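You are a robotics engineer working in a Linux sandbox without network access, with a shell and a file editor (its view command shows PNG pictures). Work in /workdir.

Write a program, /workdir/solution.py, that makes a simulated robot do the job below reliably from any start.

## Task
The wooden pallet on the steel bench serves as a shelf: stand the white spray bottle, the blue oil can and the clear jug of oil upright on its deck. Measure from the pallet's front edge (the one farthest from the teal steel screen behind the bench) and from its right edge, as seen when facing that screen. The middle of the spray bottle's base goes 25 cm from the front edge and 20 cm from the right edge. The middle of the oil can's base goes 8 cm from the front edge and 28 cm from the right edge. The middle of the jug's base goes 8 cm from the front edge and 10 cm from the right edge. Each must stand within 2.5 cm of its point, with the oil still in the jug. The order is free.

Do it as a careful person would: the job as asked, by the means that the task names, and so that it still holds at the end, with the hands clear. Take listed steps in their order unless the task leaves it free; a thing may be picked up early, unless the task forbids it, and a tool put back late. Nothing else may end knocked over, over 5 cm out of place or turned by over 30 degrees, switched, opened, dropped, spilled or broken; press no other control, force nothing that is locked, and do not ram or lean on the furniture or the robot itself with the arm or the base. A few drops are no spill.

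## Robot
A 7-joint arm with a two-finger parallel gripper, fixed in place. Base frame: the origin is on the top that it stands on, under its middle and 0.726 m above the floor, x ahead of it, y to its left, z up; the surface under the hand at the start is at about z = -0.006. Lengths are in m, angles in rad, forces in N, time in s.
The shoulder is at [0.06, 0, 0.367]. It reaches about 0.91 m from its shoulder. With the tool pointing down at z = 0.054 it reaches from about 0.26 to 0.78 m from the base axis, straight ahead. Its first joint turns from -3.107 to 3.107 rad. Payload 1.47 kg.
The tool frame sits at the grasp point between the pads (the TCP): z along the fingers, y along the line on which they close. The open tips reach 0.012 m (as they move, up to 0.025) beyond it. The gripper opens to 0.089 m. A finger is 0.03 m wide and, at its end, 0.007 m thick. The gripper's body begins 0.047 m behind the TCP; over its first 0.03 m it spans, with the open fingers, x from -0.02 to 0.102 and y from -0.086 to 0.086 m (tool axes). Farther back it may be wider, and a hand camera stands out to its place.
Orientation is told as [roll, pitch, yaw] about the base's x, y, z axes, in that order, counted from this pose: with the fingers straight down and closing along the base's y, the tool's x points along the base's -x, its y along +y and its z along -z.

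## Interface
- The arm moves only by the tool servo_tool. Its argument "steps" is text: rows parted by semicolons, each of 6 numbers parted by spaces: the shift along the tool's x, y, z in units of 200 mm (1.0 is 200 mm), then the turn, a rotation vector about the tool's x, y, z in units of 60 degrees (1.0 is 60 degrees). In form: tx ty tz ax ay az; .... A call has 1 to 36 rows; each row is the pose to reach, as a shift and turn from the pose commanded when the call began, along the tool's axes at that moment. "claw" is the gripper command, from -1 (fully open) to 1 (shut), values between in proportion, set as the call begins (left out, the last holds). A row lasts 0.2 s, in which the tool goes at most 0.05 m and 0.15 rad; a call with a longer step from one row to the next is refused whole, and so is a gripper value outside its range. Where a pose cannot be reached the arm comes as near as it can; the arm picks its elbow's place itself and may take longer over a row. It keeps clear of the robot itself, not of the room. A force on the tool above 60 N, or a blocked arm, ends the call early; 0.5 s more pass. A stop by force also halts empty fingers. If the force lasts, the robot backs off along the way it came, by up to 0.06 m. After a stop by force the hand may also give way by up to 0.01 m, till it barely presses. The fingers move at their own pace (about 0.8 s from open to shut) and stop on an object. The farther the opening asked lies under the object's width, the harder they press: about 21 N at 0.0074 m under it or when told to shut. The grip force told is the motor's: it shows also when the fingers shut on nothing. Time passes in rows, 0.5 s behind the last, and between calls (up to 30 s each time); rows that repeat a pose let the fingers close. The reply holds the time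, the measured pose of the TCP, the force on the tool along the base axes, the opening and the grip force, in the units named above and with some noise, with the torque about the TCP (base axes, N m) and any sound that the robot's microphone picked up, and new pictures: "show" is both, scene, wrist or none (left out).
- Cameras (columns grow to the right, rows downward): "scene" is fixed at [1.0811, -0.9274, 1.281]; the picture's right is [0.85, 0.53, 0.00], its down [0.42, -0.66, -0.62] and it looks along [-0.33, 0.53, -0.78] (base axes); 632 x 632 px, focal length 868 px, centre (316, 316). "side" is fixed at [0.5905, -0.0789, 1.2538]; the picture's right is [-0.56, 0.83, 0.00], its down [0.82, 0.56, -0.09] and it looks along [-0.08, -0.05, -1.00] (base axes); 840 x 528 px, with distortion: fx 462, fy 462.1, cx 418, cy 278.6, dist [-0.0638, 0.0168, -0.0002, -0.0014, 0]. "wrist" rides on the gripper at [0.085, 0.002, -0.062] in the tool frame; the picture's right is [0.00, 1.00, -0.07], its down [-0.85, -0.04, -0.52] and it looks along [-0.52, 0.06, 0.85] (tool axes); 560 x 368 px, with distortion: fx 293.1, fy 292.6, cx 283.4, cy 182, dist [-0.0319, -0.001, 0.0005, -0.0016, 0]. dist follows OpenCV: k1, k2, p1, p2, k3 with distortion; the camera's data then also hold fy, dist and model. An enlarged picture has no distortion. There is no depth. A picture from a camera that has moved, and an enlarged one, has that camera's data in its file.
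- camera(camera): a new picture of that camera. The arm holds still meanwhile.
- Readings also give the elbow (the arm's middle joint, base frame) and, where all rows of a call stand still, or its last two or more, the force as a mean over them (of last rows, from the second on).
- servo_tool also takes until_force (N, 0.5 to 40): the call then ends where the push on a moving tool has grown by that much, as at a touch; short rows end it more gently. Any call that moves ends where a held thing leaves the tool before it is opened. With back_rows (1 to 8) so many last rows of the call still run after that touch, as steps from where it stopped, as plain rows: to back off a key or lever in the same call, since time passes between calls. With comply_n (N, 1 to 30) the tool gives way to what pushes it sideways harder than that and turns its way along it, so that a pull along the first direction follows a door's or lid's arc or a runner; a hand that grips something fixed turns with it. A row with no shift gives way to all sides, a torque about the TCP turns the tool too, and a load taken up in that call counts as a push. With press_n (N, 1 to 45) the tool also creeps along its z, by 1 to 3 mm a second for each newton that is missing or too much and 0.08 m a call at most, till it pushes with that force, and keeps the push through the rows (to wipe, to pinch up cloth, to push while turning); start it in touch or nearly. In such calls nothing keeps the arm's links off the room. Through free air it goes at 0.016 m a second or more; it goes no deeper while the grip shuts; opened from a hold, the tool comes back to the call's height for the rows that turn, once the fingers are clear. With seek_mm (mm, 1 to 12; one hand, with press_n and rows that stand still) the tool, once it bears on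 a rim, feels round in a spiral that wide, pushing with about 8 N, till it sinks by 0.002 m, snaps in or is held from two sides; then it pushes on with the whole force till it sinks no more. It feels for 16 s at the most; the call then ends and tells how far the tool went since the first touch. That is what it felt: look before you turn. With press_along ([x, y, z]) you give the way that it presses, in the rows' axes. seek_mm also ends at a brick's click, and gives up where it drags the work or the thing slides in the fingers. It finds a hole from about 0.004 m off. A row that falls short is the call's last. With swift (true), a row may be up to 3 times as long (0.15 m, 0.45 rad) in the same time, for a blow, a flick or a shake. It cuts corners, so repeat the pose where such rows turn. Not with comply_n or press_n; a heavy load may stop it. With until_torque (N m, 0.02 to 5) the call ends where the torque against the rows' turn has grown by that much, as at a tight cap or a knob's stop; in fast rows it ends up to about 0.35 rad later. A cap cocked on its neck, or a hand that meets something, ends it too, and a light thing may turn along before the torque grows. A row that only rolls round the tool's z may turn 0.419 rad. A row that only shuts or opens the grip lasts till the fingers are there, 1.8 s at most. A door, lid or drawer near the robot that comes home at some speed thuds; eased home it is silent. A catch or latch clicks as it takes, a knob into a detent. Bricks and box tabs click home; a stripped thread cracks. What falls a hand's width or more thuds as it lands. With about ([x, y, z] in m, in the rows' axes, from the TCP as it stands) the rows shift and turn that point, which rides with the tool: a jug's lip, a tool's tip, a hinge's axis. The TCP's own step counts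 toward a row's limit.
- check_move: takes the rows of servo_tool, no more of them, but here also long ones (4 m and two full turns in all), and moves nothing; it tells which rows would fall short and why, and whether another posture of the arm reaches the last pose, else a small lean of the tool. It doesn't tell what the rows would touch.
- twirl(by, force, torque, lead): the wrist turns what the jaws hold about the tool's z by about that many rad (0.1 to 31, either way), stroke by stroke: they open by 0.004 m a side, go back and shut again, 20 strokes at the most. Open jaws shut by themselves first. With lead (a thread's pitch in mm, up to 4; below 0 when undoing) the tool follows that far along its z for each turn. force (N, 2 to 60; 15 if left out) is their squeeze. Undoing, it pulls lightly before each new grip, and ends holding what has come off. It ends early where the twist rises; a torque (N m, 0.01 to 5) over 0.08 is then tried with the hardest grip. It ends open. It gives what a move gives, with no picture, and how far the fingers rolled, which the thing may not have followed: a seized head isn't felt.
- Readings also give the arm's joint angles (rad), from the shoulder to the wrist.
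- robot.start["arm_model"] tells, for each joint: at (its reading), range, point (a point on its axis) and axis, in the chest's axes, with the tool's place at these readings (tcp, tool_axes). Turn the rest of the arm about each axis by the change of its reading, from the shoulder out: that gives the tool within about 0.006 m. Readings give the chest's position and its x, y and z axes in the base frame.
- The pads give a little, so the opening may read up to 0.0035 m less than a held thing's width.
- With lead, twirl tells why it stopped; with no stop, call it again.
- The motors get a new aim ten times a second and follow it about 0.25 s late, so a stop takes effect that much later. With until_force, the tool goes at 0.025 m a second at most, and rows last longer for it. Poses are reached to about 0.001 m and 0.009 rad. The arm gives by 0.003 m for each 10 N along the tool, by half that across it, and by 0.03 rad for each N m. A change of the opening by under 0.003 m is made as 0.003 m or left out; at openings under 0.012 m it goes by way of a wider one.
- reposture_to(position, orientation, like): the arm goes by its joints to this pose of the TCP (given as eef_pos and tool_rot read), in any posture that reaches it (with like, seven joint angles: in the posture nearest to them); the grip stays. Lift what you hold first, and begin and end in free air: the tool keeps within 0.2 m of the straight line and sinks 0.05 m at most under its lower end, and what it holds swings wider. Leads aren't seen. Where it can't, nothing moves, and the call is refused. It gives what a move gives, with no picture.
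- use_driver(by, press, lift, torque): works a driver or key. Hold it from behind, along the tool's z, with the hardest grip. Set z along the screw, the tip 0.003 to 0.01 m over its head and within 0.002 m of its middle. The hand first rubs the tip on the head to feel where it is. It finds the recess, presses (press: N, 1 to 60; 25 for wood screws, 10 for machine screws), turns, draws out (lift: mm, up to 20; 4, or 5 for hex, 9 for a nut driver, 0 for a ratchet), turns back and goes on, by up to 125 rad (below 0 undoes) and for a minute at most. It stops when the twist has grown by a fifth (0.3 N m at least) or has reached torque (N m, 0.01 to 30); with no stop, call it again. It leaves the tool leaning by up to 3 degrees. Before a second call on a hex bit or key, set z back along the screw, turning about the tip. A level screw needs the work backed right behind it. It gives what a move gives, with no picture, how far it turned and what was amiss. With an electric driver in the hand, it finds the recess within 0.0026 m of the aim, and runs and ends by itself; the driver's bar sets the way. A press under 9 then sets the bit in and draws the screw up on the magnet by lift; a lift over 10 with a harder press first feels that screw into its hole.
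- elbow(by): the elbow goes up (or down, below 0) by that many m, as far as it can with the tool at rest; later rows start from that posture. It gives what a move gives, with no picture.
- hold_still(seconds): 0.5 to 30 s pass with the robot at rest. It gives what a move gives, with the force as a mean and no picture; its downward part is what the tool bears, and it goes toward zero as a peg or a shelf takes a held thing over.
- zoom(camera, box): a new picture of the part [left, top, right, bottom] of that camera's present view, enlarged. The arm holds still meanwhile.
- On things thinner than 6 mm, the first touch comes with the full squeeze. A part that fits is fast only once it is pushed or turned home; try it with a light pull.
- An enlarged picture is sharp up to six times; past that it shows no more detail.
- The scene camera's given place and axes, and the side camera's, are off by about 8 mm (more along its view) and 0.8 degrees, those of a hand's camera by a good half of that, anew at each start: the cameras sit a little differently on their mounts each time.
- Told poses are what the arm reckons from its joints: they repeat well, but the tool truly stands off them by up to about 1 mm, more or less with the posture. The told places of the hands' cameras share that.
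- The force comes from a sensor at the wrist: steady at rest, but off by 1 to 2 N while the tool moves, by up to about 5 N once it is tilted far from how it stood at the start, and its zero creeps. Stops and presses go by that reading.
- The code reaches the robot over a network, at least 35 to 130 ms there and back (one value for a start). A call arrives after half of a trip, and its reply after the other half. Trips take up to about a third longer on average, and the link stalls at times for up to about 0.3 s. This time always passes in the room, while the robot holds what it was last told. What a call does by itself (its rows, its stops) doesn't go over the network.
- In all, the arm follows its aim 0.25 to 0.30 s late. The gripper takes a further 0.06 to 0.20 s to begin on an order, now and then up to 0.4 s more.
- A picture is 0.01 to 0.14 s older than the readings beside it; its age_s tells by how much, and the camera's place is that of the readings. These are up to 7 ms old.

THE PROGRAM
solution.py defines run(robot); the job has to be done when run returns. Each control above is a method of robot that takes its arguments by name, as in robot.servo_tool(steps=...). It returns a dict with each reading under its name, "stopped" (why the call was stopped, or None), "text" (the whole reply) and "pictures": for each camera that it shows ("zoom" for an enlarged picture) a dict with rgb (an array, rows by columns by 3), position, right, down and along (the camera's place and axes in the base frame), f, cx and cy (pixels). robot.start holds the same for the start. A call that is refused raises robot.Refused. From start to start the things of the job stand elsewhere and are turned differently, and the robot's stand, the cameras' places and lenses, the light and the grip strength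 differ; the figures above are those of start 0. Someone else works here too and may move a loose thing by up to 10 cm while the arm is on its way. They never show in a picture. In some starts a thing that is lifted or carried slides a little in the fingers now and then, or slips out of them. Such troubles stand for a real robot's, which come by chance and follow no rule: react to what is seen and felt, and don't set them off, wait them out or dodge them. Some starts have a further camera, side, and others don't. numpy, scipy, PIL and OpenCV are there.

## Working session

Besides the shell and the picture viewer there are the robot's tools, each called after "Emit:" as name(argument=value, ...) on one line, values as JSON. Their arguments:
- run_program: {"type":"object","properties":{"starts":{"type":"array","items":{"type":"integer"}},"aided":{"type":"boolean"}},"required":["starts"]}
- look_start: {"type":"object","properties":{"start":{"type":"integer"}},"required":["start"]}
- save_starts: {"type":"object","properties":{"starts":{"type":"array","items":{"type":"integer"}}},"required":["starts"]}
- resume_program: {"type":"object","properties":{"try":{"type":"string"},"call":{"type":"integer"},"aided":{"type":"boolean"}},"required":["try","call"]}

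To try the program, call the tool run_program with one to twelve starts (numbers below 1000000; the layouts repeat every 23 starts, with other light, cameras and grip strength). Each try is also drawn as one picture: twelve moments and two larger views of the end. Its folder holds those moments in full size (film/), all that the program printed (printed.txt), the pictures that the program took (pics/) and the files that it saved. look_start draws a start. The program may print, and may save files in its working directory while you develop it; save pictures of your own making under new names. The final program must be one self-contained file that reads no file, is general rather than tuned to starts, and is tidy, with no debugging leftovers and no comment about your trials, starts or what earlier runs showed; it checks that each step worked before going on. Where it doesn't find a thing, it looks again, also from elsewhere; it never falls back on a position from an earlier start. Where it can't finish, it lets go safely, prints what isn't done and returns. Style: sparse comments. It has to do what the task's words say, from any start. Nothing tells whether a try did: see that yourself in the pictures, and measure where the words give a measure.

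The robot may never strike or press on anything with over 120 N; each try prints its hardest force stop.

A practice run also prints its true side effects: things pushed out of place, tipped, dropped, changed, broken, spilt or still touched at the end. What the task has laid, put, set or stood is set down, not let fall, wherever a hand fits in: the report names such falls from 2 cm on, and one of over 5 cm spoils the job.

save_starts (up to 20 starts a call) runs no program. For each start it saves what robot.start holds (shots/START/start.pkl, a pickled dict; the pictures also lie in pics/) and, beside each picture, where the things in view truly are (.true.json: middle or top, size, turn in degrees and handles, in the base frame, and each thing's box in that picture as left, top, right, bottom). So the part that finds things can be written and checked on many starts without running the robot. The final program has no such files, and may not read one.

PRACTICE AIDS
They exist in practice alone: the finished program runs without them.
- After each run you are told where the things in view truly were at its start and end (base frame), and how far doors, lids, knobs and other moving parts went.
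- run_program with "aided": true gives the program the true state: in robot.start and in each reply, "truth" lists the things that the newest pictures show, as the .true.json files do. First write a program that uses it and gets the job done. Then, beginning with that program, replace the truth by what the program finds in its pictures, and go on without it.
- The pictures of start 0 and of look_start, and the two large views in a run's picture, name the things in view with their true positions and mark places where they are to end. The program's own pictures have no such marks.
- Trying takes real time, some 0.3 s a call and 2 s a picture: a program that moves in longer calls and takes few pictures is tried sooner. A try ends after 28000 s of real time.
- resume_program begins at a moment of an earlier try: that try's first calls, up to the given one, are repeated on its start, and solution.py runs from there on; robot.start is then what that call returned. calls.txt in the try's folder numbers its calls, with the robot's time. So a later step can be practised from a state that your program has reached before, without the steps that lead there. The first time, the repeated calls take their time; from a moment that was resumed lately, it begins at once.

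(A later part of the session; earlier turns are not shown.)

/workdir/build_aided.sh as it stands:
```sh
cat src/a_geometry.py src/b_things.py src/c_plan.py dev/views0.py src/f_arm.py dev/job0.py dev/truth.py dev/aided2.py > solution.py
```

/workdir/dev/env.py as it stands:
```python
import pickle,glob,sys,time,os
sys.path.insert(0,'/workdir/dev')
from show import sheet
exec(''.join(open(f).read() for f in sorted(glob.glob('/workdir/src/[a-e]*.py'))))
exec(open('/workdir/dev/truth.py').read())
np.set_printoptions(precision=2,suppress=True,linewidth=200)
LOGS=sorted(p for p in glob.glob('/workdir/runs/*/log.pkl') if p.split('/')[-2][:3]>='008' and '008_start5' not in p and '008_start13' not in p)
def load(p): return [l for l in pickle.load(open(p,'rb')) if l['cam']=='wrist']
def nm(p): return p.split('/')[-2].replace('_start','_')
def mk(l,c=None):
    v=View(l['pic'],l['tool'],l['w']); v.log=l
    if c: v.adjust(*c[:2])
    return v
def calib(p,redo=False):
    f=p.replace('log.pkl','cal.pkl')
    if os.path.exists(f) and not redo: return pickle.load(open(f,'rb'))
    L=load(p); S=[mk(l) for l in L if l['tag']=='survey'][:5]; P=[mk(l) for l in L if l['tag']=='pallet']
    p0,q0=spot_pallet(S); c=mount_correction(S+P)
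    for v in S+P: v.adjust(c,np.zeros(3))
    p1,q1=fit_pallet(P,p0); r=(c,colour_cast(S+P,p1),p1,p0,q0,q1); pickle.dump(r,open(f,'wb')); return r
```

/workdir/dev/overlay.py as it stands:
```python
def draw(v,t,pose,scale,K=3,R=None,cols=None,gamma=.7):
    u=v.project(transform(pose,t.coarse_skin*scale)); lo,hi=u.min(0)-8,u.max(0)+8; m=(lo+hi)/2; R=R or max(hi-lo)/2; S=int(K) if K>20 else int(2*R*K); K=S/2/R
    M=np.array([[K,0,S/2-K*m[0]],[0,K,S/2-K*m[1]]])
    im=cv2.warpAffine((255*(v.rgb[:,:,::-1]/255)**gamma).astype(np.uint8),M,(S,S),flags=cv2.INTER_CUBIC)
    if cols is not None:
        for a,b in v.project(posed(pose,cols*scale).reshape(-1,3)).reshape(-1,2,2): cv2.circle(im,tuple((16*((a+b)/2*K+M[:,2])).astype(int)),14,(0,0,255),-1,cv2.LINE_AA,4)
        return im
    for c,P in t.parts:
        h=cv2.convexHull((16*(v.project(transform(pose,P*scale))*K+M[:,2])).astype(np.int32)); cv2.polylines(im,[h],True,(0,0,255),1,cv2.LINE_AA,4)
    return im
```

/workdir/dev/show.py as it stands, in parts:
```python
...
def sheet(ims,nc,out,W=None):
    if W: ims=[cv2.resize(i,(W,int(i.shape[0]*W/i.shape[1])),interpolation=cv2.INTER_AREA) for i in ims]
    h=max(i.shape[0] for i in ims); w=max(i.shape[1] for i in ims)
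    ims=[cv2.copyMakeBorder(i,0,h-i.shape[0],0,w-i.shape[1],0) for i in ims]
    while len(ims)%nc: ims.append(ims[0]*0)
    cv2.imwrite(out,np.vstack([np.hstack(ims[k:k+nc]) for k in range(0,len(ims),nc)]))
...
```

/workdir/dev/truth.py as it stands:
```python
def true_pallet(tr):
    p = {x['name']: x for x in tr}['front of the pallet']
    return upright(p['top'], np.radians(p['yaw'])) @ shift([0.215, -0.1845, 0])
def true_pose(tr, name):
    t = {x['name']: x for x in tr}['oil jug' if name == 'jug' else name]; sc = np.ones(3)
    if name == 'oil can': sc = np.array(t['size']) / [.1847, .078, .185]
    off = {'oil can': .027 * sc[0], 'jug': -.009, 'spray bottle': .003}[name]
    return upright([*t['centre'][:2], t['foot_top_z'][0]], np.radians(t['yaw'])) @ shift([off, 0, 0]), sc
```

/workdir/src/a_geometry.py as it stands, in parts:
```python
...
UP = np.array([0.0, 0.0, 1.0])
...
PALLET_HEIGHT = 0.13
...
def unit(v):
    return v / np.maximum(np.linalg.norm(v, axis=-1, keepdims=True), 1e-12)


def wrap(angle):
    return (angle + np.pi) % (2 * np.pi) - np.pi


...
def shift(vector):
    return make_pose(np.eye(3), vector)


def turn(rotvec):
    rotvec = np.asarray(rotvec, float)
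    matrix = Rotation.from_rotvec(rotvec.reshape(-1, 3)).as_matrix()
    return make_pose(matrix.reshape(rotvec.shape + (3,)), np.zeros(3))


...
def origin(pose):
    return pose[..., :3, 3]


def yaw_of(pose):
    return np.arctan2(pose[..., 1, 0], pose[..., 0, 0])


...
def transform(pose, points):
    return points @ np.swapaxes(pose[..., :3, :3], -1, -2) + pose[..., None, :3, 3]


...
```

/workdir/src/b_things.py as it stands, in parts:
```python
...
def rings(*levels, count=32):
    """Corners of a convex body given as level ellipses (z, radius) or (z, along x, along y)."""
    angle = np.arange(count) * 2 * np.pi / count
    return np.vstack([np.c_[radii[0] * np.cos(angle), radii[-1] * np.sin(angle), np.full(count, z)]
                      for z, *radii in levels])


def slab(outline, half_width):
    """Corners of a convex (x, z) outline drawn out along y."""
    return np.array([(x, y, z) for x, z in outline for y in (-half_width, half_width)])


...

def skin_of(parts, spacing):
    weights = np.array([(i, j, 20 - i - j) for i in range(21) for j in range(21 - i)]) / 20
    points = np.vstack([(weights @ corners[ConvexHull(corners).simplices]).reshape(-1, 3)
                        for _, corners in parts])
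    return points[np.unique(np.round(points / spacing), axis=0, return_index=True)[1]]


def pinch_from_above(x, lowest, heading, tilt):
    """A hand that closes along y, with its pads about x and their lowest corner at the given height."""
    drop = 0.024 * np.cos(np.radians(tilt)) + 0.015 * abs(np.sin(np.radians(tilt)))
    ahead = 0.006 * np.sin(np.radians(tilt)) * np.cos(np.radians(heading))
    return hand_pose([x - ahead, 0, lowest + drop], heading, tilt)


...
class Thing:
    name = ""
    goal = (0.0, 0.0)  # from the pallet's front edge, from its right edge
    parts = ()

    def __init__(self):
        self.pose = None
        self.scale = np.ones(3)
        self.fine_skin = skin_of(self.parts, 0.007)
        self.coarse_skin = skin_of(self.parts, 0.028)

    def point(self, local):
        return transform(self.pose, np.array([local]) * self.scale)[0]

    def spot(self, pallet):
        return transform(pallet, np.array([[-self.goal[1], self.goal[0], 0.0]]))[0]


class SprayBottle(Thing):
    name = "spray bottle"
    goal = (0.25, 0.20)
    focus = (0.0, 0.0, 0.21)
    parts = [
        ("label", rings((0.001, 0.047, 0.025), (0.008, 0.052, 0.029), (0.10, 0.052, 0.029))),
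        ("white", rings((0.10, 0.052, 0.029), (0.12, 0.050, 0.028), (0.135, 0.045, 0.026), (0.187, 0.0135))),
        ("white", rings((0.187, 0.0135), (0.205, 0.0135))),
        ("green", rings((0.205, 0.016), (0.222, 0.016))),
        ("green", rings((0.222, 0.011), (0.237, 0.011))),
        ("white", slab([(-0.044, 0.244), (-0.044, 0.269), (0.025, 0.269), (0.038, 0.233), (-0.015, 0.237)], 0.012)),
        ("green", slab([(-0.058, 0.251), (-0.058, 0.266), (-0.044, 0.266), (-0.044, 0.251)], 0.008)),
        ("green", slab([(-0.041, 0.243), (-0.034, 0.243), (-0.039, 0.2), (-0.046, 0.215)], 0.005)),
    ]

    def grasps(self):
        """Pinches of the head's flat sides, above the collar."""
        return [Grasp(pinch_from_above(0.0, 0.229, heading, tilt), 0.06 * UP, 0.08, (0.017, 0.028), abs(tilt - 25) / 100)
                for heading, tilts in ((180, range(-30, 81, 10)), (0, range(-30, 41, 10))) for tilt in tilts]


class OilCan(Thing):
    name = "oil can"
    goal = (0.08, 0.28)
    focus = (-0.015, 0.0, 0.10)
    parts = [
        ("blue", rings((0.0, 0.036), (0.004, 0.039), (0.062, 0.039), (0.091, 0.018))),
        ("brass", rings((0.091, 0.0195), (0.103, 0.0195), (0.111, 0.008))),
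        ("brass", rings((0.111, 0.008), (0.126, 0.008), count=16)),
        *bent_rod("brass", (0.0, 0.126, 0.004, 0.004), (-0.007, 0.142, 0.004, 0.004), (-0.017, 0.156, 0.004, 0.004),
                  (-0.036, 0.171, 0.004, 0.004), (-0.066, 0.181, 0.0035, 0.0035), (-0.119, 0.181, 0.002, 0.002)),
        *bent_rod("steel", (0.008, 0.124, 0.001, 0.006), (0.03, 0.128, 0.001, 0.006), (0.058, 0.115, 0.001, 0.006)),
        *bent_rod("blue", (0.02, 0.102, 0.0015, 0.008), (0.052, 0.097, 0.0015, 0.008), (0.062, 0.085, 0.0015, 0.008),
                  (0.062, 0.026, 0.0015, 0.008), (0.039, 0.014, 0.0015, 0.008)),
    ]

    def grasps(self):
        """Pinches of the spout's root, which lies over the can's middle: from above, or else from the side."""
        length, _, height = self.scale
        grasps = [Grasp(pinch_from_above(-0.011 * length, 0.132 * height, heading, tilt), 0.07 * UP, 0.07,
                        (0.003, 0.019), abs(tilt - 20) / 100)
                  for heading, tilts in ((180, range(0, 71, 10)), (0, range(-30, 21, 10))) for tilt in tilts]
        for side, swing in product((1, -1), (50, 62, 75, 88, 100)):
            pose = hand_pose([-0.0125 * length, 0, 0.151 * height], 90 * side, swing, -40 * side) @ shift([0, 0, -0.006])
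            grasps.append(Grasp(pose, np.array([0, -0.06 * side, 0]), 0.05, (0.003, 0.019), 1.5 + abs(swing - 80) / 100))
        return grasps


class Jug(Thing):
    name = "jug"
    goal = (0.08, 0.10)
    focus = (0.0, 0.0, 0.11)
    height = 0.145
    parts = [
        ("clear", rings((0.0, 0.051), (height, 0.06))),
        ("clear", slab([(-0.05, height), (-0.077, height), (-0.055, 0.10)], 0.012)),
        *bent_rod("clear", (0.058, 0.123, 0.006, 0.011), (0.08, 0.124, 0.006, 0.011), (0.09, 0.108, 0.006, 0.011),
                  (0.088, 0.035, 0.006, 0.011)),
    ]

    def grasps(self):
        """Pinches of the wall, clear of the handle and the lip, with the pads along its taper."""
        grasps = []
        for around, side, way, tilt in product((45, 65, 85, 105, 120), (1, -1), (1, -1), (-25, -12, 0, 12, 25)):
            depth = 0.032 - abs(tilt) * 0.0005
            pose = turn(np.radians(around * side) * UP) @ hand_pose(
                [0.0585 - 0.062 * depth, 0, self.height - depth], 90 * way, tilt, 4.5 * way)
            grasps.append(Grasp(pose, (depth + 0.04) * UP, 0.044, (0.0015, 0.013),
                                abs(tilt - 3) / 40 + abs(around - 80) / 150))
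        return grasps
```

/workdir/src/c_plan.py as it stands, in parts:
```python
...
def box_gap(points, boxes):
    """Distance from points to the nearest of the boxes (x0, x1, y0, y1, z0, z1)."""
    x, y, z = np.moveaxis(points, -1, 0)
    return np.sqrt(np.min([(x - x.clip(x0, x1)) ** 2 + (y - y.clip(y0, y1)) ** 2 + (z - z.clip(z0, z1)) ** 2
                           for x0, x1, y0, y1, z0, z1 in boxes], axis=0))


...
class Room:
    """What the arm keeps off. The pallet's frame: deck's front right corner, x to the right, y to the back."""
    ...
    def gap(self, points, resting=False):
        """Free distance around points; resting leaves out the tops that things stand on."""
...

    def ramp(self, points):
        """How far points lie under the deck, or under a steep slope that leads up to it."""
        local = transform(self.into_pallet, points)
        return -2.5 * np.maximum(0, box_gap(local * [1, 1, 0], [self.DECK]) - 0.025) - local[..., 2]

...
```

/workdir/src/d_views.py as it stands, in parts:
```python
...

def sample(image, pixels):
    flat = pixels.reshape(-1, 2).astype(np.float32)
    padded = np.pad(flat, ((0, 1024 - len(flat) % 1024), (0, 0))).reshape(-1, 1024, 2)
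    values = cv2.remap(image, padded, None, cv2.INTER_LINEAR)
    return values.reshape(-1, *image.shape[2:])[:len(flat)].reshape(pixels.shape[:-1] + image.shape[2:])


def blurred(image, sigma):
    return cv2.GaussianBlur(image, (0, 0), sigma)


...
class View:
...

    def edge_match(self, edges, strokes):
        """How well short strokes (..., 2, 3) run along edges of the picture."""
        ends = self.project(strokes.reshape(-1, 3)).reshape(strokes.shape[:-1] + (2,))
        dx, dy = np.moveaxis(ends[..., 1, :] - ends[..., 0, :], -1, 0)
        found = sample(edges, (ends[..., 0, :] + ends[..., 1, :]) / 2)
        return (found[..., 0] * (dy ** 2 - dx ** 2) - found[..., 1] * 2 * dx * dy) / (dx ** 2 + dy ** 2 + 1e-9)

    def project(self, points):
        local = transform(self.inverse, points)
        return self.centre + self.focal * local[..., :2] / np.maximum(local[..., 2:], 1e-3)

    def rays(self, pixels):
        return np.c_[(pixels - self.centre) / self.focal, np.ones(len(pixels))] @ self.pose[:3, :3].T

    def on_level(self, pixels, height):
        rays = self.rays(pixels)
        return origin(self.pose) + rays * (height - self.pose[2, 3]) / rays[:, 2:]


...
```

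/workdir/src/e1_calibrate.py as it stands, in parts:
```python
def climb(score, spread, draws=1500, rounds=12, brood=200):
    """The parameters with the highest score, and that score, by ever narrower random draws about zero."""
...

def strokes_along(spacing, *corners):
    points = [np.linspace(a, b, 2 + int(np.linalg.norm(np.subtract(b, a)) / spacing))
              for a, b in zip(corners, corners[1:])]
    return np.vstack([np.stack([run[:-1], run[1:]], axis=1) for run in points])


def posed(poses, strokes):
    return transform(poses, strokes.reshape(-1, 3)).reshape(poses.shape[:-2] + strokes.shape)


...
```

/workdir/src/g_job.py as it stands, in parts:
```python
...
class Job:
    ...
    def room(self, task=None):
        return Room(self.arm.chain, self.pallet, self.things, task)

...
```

View /workdir/v/a.jpg

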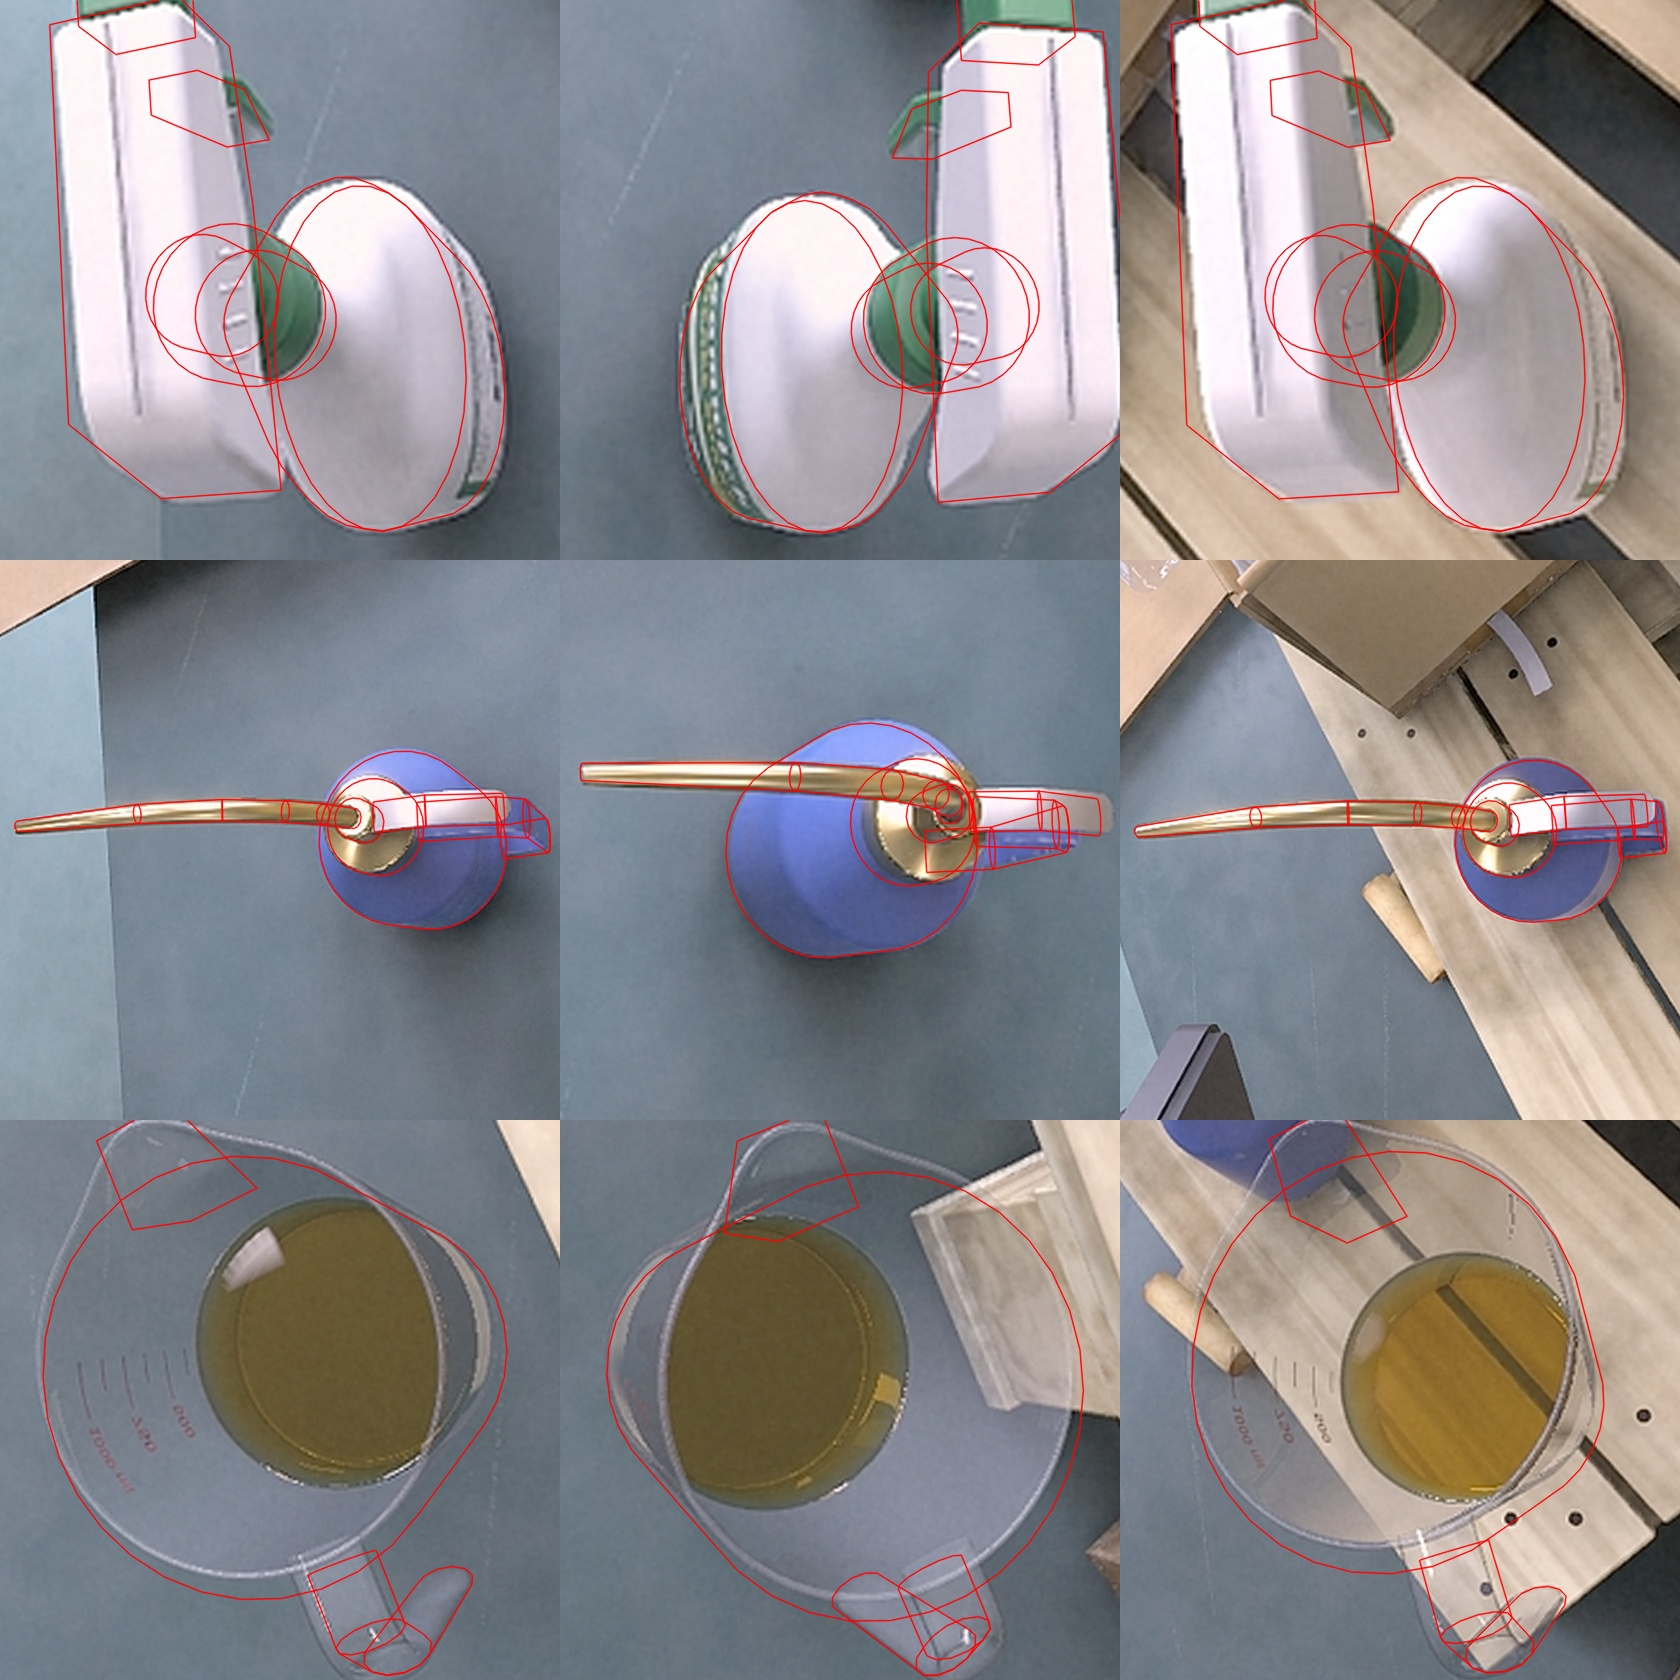

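```bash
cd /workdir && sed -i "s/'jug': -.009/'jug': -.0145/" dev/truth.py && python3 - <<'E'
p='src/b_things.py'; s=open(p).read()
old=s[s.index("def skin_of"):s.index("def pinch_from_above")]
new='''def facets_of(parts, spacing):
    """Evenly spread points on the parts, with their normals and colours."""
    weights = np.array([(i, j, 20 - i - j) for i in range(21) for j in range(21 - i)]) / 20
    hulls = [(colour, ConvexHull(corners)) for colour, corners in parts]
    points = np.vstack([(weights @ hull.points[hull.simplices]).reshape(-1, 3) for _, hull in hulls])
    normals = np.vstack([hull.equations[:, :3] for _, hull in hulls]).repeat(len(weights), axis=0)
    colours = np.hstack([[colour] * len(hull.simplices) for colour, hull in hulls]).repeat(len(weights))
    order = np.random.default_rng(0).permutation(len(points))
    kept = order[np.unique(np.round(points[order] / spacing), axis=0, return_index=True)[1]]
    return points[kept], normals[kept], colours[kept]


def strokes_along(spacing, *corners):
    """Short strokes (n, 2, 3) that follow one another through the corners."""
    points = [np.linspace(a, b, 2 + int(np.linalg.norm(np.subtract(b, a)) / spacing))
              for a, b in zip(corners, corners[1:])]
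    return np.vstack([np.stack([run[:-1], run[1:]], axis=1) for run in points])


def hoop(z, radius, lip=0.0):
    """Strokes round a level circle that bulges toward -x by lip."""
    angle = np.linspace(-np.pi, np.pi, 101)
    radius = radius + lip * np.exp(-(angle / 0.3) ** 2)
    return strokes_along(1, *np.c_[-radius * np.cos(angle), radius * np.sin(angle), np.full(len(angle), z)])


'''
s=s.replace(old,new)
s=s.replace('''        self.fine_skin = skin_of(self.parts, 0.007)
        self.coarse_skin = skin_of(self.parts, 0.028)
''','''        corners = np.vstack([corners for _, corners in self.parts])
        directions = np.array(list(product((-1, -0.4, 0, 0.4, 1), repeat=3)))
        self.extremes = corners[np.unique(np.argmax(corners @ directions.T, axis=0))]
        self.fine_skin = facets_of(self.parts, 0.007)[0]
        self.coarse_skin = np.vstack([facets_of(self.parts, 0.035)[0], self.extremes])
        self.facets = facets_of(self.parts, 0.02)
''').replace('''    parts = ()

''','''    parts = ()  # convex pieces: colour, corners
    lines = {}  # borders that show besides the parts' outlines

''')
old=s[s.index('''        ("clear", rings((0.0, 0.051)'''):s.index('''    def grasps(self):
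        """Pinches of the wall''')]
new='''        ("clear", rings((0.0, 0.051), (height, 0.0605))),
        ("clear", slab([(-0.05, height), (-0.072, height), (-0.055, 0.11)], 0.008)),
        ("clear", slab([(0.058, 0.118), (0.058, 0.129), (0.09, 0.13), (0.101, 0.118)], 0.011)),
        ("clear", slab([(0.089, 0.118), (0.101, 0.118), (0.099, 0.035), (0.089, 0.035)], 0.011)),
        ("oil", rings((0.0475, 0.04), (0.048, 0.052))),
    ]
    lines = {"rim": hoop(height, 0.06, lip=0.013), "oil": hoop(0.048, 0.052)}

'''
s=s.replace(old,new)
s=s.replace('focus = (0.0, 0.0, 0.21)','middle = (0.0, 0.0, 0.15)').replace('focus = (-0.015, 0.0, 0.10)','middle = (-0.01, 0.0, 0.09)').replace('focus = (0.0, 0.0, 0.11)','middle = (0.0, 0.0, 0.10)')
open(p,'w').write(s)
p='src/e1_calibrate.py'; s=open(p).read()
s=s.replace(s[s.index("def strokes_along"):s.index("def posed")],''); open(p,'w').write(s)

p='src/d_views.py'; s=open(p).read()
old=s[s.index("    def edge_match"):s.index("    def project")]
new='''    def edge_match(self, edges, strokes, colour=None):
        """How well strokes (..., 2, 3) run along edges of the picture, with the colour on their right alone."""
        ends = self.project(strokes.reshape(-1, 3)).reshape(strokes.shape[:-1] + (2,))
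        middles, ways = (ends[..., 0, :] + ends[..., 1, :]) / 2, ends[..., 1, :] - ends[..., 0, :]
        dx, dy = np.moveaxis(ways, -1, 0) / (np.hypot(ways[..., 0], ways[..., 1]) + 1e-9)
        found = sample(edges, middles)
        match = found[..., 0] * (dy ** 2 - dx ** 2) - found[..., 1] * 2 * dx * dy
        if colour in self.colours:
            right = 2.5 * np.stack([-dy, dx], axis=-1)
            match += (sample(self.colours[colour], middles + right) - sample(self.colours[colour], middles - right)) / 4
        return match

'''
s=s.replace(old,new)
s=s.replace("rays * (height - self.pose[2, 3]) / rays[:, 2:]","rays * ((height - self.pose[2, 3]) / np.minimum(rays[:, 2], -1e-3))[:, None]")
open(p,'w').write(s)

p='src/c_plan.py'; s=open(p).read()
s=s.replace('''    def ramp(self, points):''','''    def ground(self, points):
        """The height of the deck or the bench under the points."""
        beside = box_gap(transform(self.into_pallet, points) * [1, 1, 0], [self.DECK]) > 0
        return self.pallet[2, 3] - PALLET_HEIGHT * beside

    def ramp(self, points):''')
open(p,'w').write(s)
E
cat > src/e3_find.py <<'E'


# ---------------------------------------------------------------- finding the things

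@dataclass
class Sighting:
    pose: np.ndarray
    scale: np.ndarray
    quality: float = 0.0


def stretched(poses, scales):
    return poses * np.concatenate([scales, np.ones(scales.shape[:-1] + (1,))], axis=-1)[..., None, :]


def outline(thing, pose, view, spacing):
    """By colour, strokes in the thing's frame along the borders that the view should show."""
    parts = sorted(thing.parts, key=lambda part: -transform(view.inverse @ pose, part[1])[:, 2].mean())
    colours = np.array([""] + [colour for colour, _ in parts])
    paint, loops = np.zeros(view.free.shape, np.uint8), []
    for number, (_, corners) in enumerate(parts, 1):
        pixels = view.project(transform(pose, corners)).clip(-2000, 2000).astype(np.float32)
        hull = cv2.convexHull(pixels, returnPoints=False)[:, 0]
        cv2.fillConvexPoly(paint, np.round(pixels[hull]).astype(np.int32), number)
        hull = np.r_[hull, hull[0]]
        run = np.r_[0, np.cumsum(np.linalg.norm(np.diff(pixels[hull], axis=0), axis=1))]
        pitch = spacing * view.focal / max(0.05, transform(view.inverse @ pose, corners)[:, 2].mean())
        stops = np.linspace(0, run[-1], 4 + int(run[-1] / pitch))
        loops.append(np.array([np.interp(stops, run, values) for values in corners[hull].T]).T)

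    found = {}
    for number, loop in enumerate(loops, 1):
        pixels = view.project(transform(pose, loop))
        middles, right = (pixels[1:] + pixels[:-1]) / 2, unit(np.diff(pixels, axis=0))[:, ::-1] * [-1, 1]
        inside, outside = (sample(paint, middles + reach * right, cv2.INTER_NEAREST) for reach in (1, -2.5))
        shown = (inside == number) & (colours[outside] != colours[number])
        found.setdefault(colours[number], []).append(np.stack([loop[:-1], loop[1:]], axis=1)[shown])
    found = {colour: np.vstack(strokes) for colour, strokes in found.items()}
    found.update({colour: strokes[::round(spacing / 0.004)] for colour, strokes in thing.lines.items()})
    return {colour: strokes[sample(view.free, view.project(transform(pose, strokes[:, 0]))) > 0.5]
            for colour, strokes in found.items()}


def refine(thing, views, sighting, reach, tilting=False, sizing=False, rounds=10):
    """Shift and turn the sighting by about reach, till its outline lies on the edges in the views."""
    kind, spacing = ("soft", 0.008) if reach > 0.003 else ("sharp", 0.004)
    outlines = [outline(thing, stretched(sighting.pose, sighting.scale), view, spacing) for view in views]
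    count = sum(len(strokes) for borders in outlines for strokes in borders.values())
    pivot = transform(sighting.pose, np.array([thing.middle]) * UP)[0]

    def changed(changes):
        return (shift(pivot + changes[..., :3]) @ turn(changes[..., 3:6]) @ shift(-pivot) @ sighting.pose,
                sighting.scale + changes[..., [6, 7, 6]])

    def score(changes):
        poses, scales = changed(changes)
        match = sum(view.edge_match(view.edges[kind], posed(stretched(poses, scales), strokes), colour).sum(1)
                    for view, borders in zip(views, outlines) for colour, strokes in borders.items())
        return match / max(count, 0.2 / spacing) - 4 * ((scales - 1) ** 2).sum(1)

    spread = reach * np.array([1, 1, tilting, 8 * tilting, 8 * tilting, 14, 5 * sizing, 7 * sizing])
    change, quality = climb(score, spread, draws=40 * rounds, rounds=rounds, brood=80)
    return Sighting(*changed(change), quality)


def rough_poses(thing, views, room, standing, near, reach):
    """Unlike poses, best first, in which the thing's colours cover like colours in the views."""
    random = np.random.default_rng(0)
    points, normals, colours = thing.facets
    points, extremes, middle = points * thing.scale, thing.extremes * thing.scale, np.array([thing.middle])
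    groups = {colour: colours == colour for colour in np.unique(colours) if colour in views[0].colours}
    wobble = np.array([0, 0, 1] if standing else [1, 1, 1])

    def seated(poses, levels):
        return shift(np.outer(levels - transform(poses, extremes)[..., 2].min(1), UP)) @ poses

    def cover(poses):
        total = np.zeros(len(poses))
        for view, (colour, group) in product(views, groups.items()):
            toward = unit(np.einsum("ni,nij->nj", origin(view.pose) - transform(poses, middle)[:, 0], poses[:, :3, :3]))
            facing = np.abs(toward @ normals[group].T) if colour == "oil" else np.maximum(0, toward @ normals[group].T)
            pixels = view.project(transform(poses, points[group]))
            like = sample(view.colours[colour], pixels) * sample(view.free, pixels)
            total += (facing * np.maximum(like, -0.3)).sum(1) / np.sqrt(group.sum())
        return total

    poses, levels = [np.zeros((0, 4, 4))], [np.zeros(0)]
    for view, (colour, group) in product(views, groups.items()):
        pixels = np.argwhere(blurred(view.colours[colour] * view.free, 1) > 0.2)[:, ::-1]
        if not len(pixels):
            continue
        count = (4000 if standing else 12000) // len(groups)
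        yaw, roll = random.uniform(-np.pi, np.pi, (2, count))
        lean = np.radians(random.uniform(10, 150, count).clip(0, 90)) * wobble[0]
        level = room.pallet[2, 3] - PALLET_HEIGHT * random.integers(2, size=count)
        drawn = seated(turn(np.outer(yaw, UP)) @ turn(np.outer(lean, [1, 0, 0])) @ turn(np.outer(roll, UP)), level)
        anchors = transform(drawn, random.choice(points[group], (count, 1)))[:, 0]
        drawn = shift(view.on_level(random.choice(pixels, count), anchors[:, 2]) - anchors) @ drawn
        middles = transform(drawn, middle / 2)[:, 0]
        possible = ((np.abs(room.ground(middles) - level) < 0.01) & (room.gap(middles, True) > 0)
                    & (np.linalg.norm((middles - near)[:, :2], axis=1) < reach))
        poses.append(drawn[possible])
        levels.append(level[possible])
    poses, levels = np.vstack(poses), np.hstack(levels)
    if not len(poses):
        return []
    scores = cover(poses)
    kept = np.argsort(-scores)[:300]
    poses, levels, scores = poses[kept], levels[kept], scores[kept]
    for size in np.linspace(1, 0.3, 15 if standing else 40):
        middles = transform(poses, middle / 2)[:, 0]
        move, spin = size * random.standard_normal((2, len(poses), 3))
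        young = seated(shift(middles + 0.01 * move) @ turn(0.22 * spin * wobble) @ shift(-middles) @ poses, levels)
        young_scores = cover(young)
        better = young_scores > scores
        poses[better], scores[better] = young[better], young_scores[better]

    places, distinct = transform(poses, extremes), []
    for k in np.argsort(-scores):
        if scores[k] > 0 and all(np.linalg.norm(places[k] - places[j], axis=1).max() > 0.035 for j in distinct):
            distinct.append(k)
    return poses[distinct[:24]]


def search(thing, views, room, near, reach, standing=True, sizing=False):
    """The best sighting of the thing within reach of a point, if any."""
    sightings = [refine(thing, views, Sighting(pose, thing.scale), 0.009, not standing, rounds=3)
                 for pose in rough_poses(thing, views, room, standing, near, reach)]
    for kept, reach in ((5, 0.008), (3, 0.004), (2, 0.002), (1, 0.001)):
        sightings.sort(key=lambda sighting: -sighting.quality)
        sightings = [refine(thing, views, sighting, reach, not standing, sizing) for sighting in sightings[:kept]]
    return sightings[0] if sightings else None
E
sed -i 's/^def sample(image, pixels):/def sample(image, pixels, blending=cv2.INTER_LINEAR):/; s/cv2.remap(image, padded, None, cv2.INTER_LINEAR)/cv2.remap(image, padded, None, blending)/' src/d_views.py
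cat > dev/tfind.py <<'E'
exec(open('/workdir/dev/env.py').read()); exec(open('/workdir/dev/overlay.py').read())
mode=sys.argv[1]; ims=[]
TH=(SprayBottle(),OilCan(),Jug())
def err(s,l,t):
    if s is None: return 'NONE'
    P,sc=true_pose(l['truth'],t.name); tilt=[x for x in l['truth'] if x['name'].endswith(t.name)][0]['tilt']
    e=origin(np.linalg.inv(P)@s.pose)*1e3; y=np.degrees(wrap(yaw_of(s.pose)-yaw_of(P)))
    return '%4.0f %4.0f %4.0f° s%3.0f %3.0f q%.2f%s'%(e[0],e[1],y,*((s.scale-sc)[[2,1]]*100),s.quality,' TIP' if tilt>9 else ' BAD' if np.hypot(*e[:2])>10 or abs(y)>12 else '')
for p in LOGS:
    if len(sys.argv)>2 and not any(a in nm(p) for a in sys.argv[2:]): continue
    L=load(p); c=calib(p); room=Room(None,c[2]); out=[]; t0=time.time()
    for t in TH:
        if mode=='survey': sets=[[l for l in L if l['tag']=='survey'][:5]]
        else:
            A=[l for l in L if l['tag'] in (t.name,'placed '+t.name)]; sets=[A[:2]] if mode=='close' else [A[-2:]]
        for A in sets:
            V=[mk(l,c) for l in A]; near=origin(true_pose(A[0]['truth'],t.name)[0])
            s=search(t,V,room,np.zeros(3),1.2) if mode=='survey' else search(t,V,room,near,.2,sizing=True)
            out.append(err(s,A[-1],t))
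            if s is not None and len(sys.argv)>2 and mode!='survey':
                for v in V: ims.append(draw(v,t,s.pose,s.scale,K=400,cols=np.vstack(list(outline(t,stretched(s.pose,s.scale),v,.004).values()))))
    print('%-8s'%nm(p),' | '.join(out),'%.1fs'%(time.time()-t0),flush=True)
if ims: sheet(ims[::2]+ims[1::2],3,'v/a.jpg')
E
export OMP_NUM_THREADS=1; python3 dev/tfind.py survey > v/o1.txt 2>&1 & python3 dev/tfind.py close; wait; cat v/o1.txt
```

```text
008_4      -1    0   -1° s  1 -10 q0.68 |    2    1   -1° s  3   1 q0.81 |   -0    0    1° s -0  -1 q0.64 3.6s
009_0      -0   -1   -1° s  1  -7 q0.85 |    0    1    1° s  2   1 q0.81 |    2   -0   -1° s -1  -2 q0.51 3.6s
009_13     -0    1    1° s  0  -8 q0.75 |    0    1    1° s  1   2 q0.78 |    1    0    2° s -1  -2 q0.53 3.3s
009_5      -1    0   -2° s  2   3 q0.72 |    1    1    1° s  1   2 q0.84 |    1   -0   -1° s -1  -2 q0.59 3.8s
009_6       0   -0   -0° s  1  -9 q0.72 |    1   -0    1° s  3   1 q0.70 |    1   -1   -2° s -1  -2 q0.49 3.4s
010_107     0   -0   -0° s  1  -9 q0.73 |    1    1    0° s  2   2 q0.73 |   -0    0    1° s  0  -0 q0.58 3.7s
010_17      0    0    1° s  0  -4 q0.45 |   -1   -0   -1° s  2  -1 q0.64 |   -1    1    1° s -0  -0 q0.51 3.9s
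010_208    -1   -0    1° s  1  -4 q0.75 |   -1    0    0° s  2   1 q0.65 |   -1   -1   -2° s  1  -0 q0.54 3.7s
010_309    -2    1    1° s -0   0 q0.77 |    2   -1   -1° s  2   0 q0.70 |   -0    0    2° s  0  -1 q0.70 3.6s
010_410     1   -1   -1° s  1  -9 q0.81 |   -0    0    1° s  1   1 q0.80 |    0   -1    2° s -1  -2 q0.57 3.5s
010_511    -1    1    0° s -0  -5 q0.62 |    2    0    0° s  1   2 q0.88 |    1    1   -1° s -1  -2 q0.61 3.8s
010_612    -1    1    2° s -0   1 q0.76 |    0    0    1° s  1   2 q0.81 |    0    1   -2° s -1  -3 q0.51 3.5s
010_713    -0    0    1° s  1  -2 q0.78 |   -2    1    1° s  2   2 q0.77 |    2   -1    0° s -0   0 q0.57 3.6s
008_4      -3    2   -0° s  0   0 q0.88 |    3    2   -1° s -5  -4 q0.70 | -734  290  153° s  0   0 q0.12 BAD 5.3s
009_0      -1    0    0° s  0   0 q1.02 |   -2   -2    2° s  7   5 q0.52 |    1   -0    6° s  0   0 q0.45 5.4s
009_13     -1    0    1° s  0   0 q0.77 |    1    1    1° s  2  -5 q0.67 |    1   -2 -106° s  0   0 q0.50 BAD 5.9s
009_5      -1   -0   -0° s  0   0 q0.89 |    2    2   -0° s -2   1 q0.60 |   -3   -2   22° s  0   0 q0.36 BAD 5.7s
009_6       0   -0    1° s  0   0 q0.79 |    1    0    0° s  3   6 q0.67 |    0    3   -6° s  0   0 q0.38 5.1s
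010_107    -2    1    2° s  0   0 q0.91 |    1    3   -1° s -2   0 q0.57 |    0    1   -2° s  0   0 q0.46 6.1s
010_17      2   -1    0° s  0   0 q0.56 |   -1    1   -1° s  6  -5 q0.62 |    0    5   -4° s  0   0 q0.56 5.1s
010_208    -3    1    2° s  0   0 q0.88 |    2    2    0° s -5  -4 q0.41 |    0   -1    0° s  0   0 q0.44 5.6s
010_309    -1    1    1° s  0   0 q0.92 |   -1    2   -4° s -5  -5 q0.46 |   -0    0    1° s  0   0 q0.58 5.9s
010_410  1653 -379  -12° s  0   0 q0.31 BAD |   -1   -1    2° s  4   1 q0.60 |    1   -1    1° s  0   0 q0.61 5.5s
010_511    -2    1   -0° s  0   0 q0.98 |    4    1   -0° s -2   1 q0.62 |   -1   -1 -135° s  0   0 q0.30 BAD 5.9s
010_612    -2   -0    0° s  0   0 q0.94 |   -1    3    2° s -4   4 q0.52 |    1    2  118° s  0   0 q0.53 BAD 5.6s
010_713    -3   -1    1° s  0   0 q0.94 |   -3   -0    1° s  7   5 q0.54 |    0   -2    2° s  0   0 q0.50 6.2s
```

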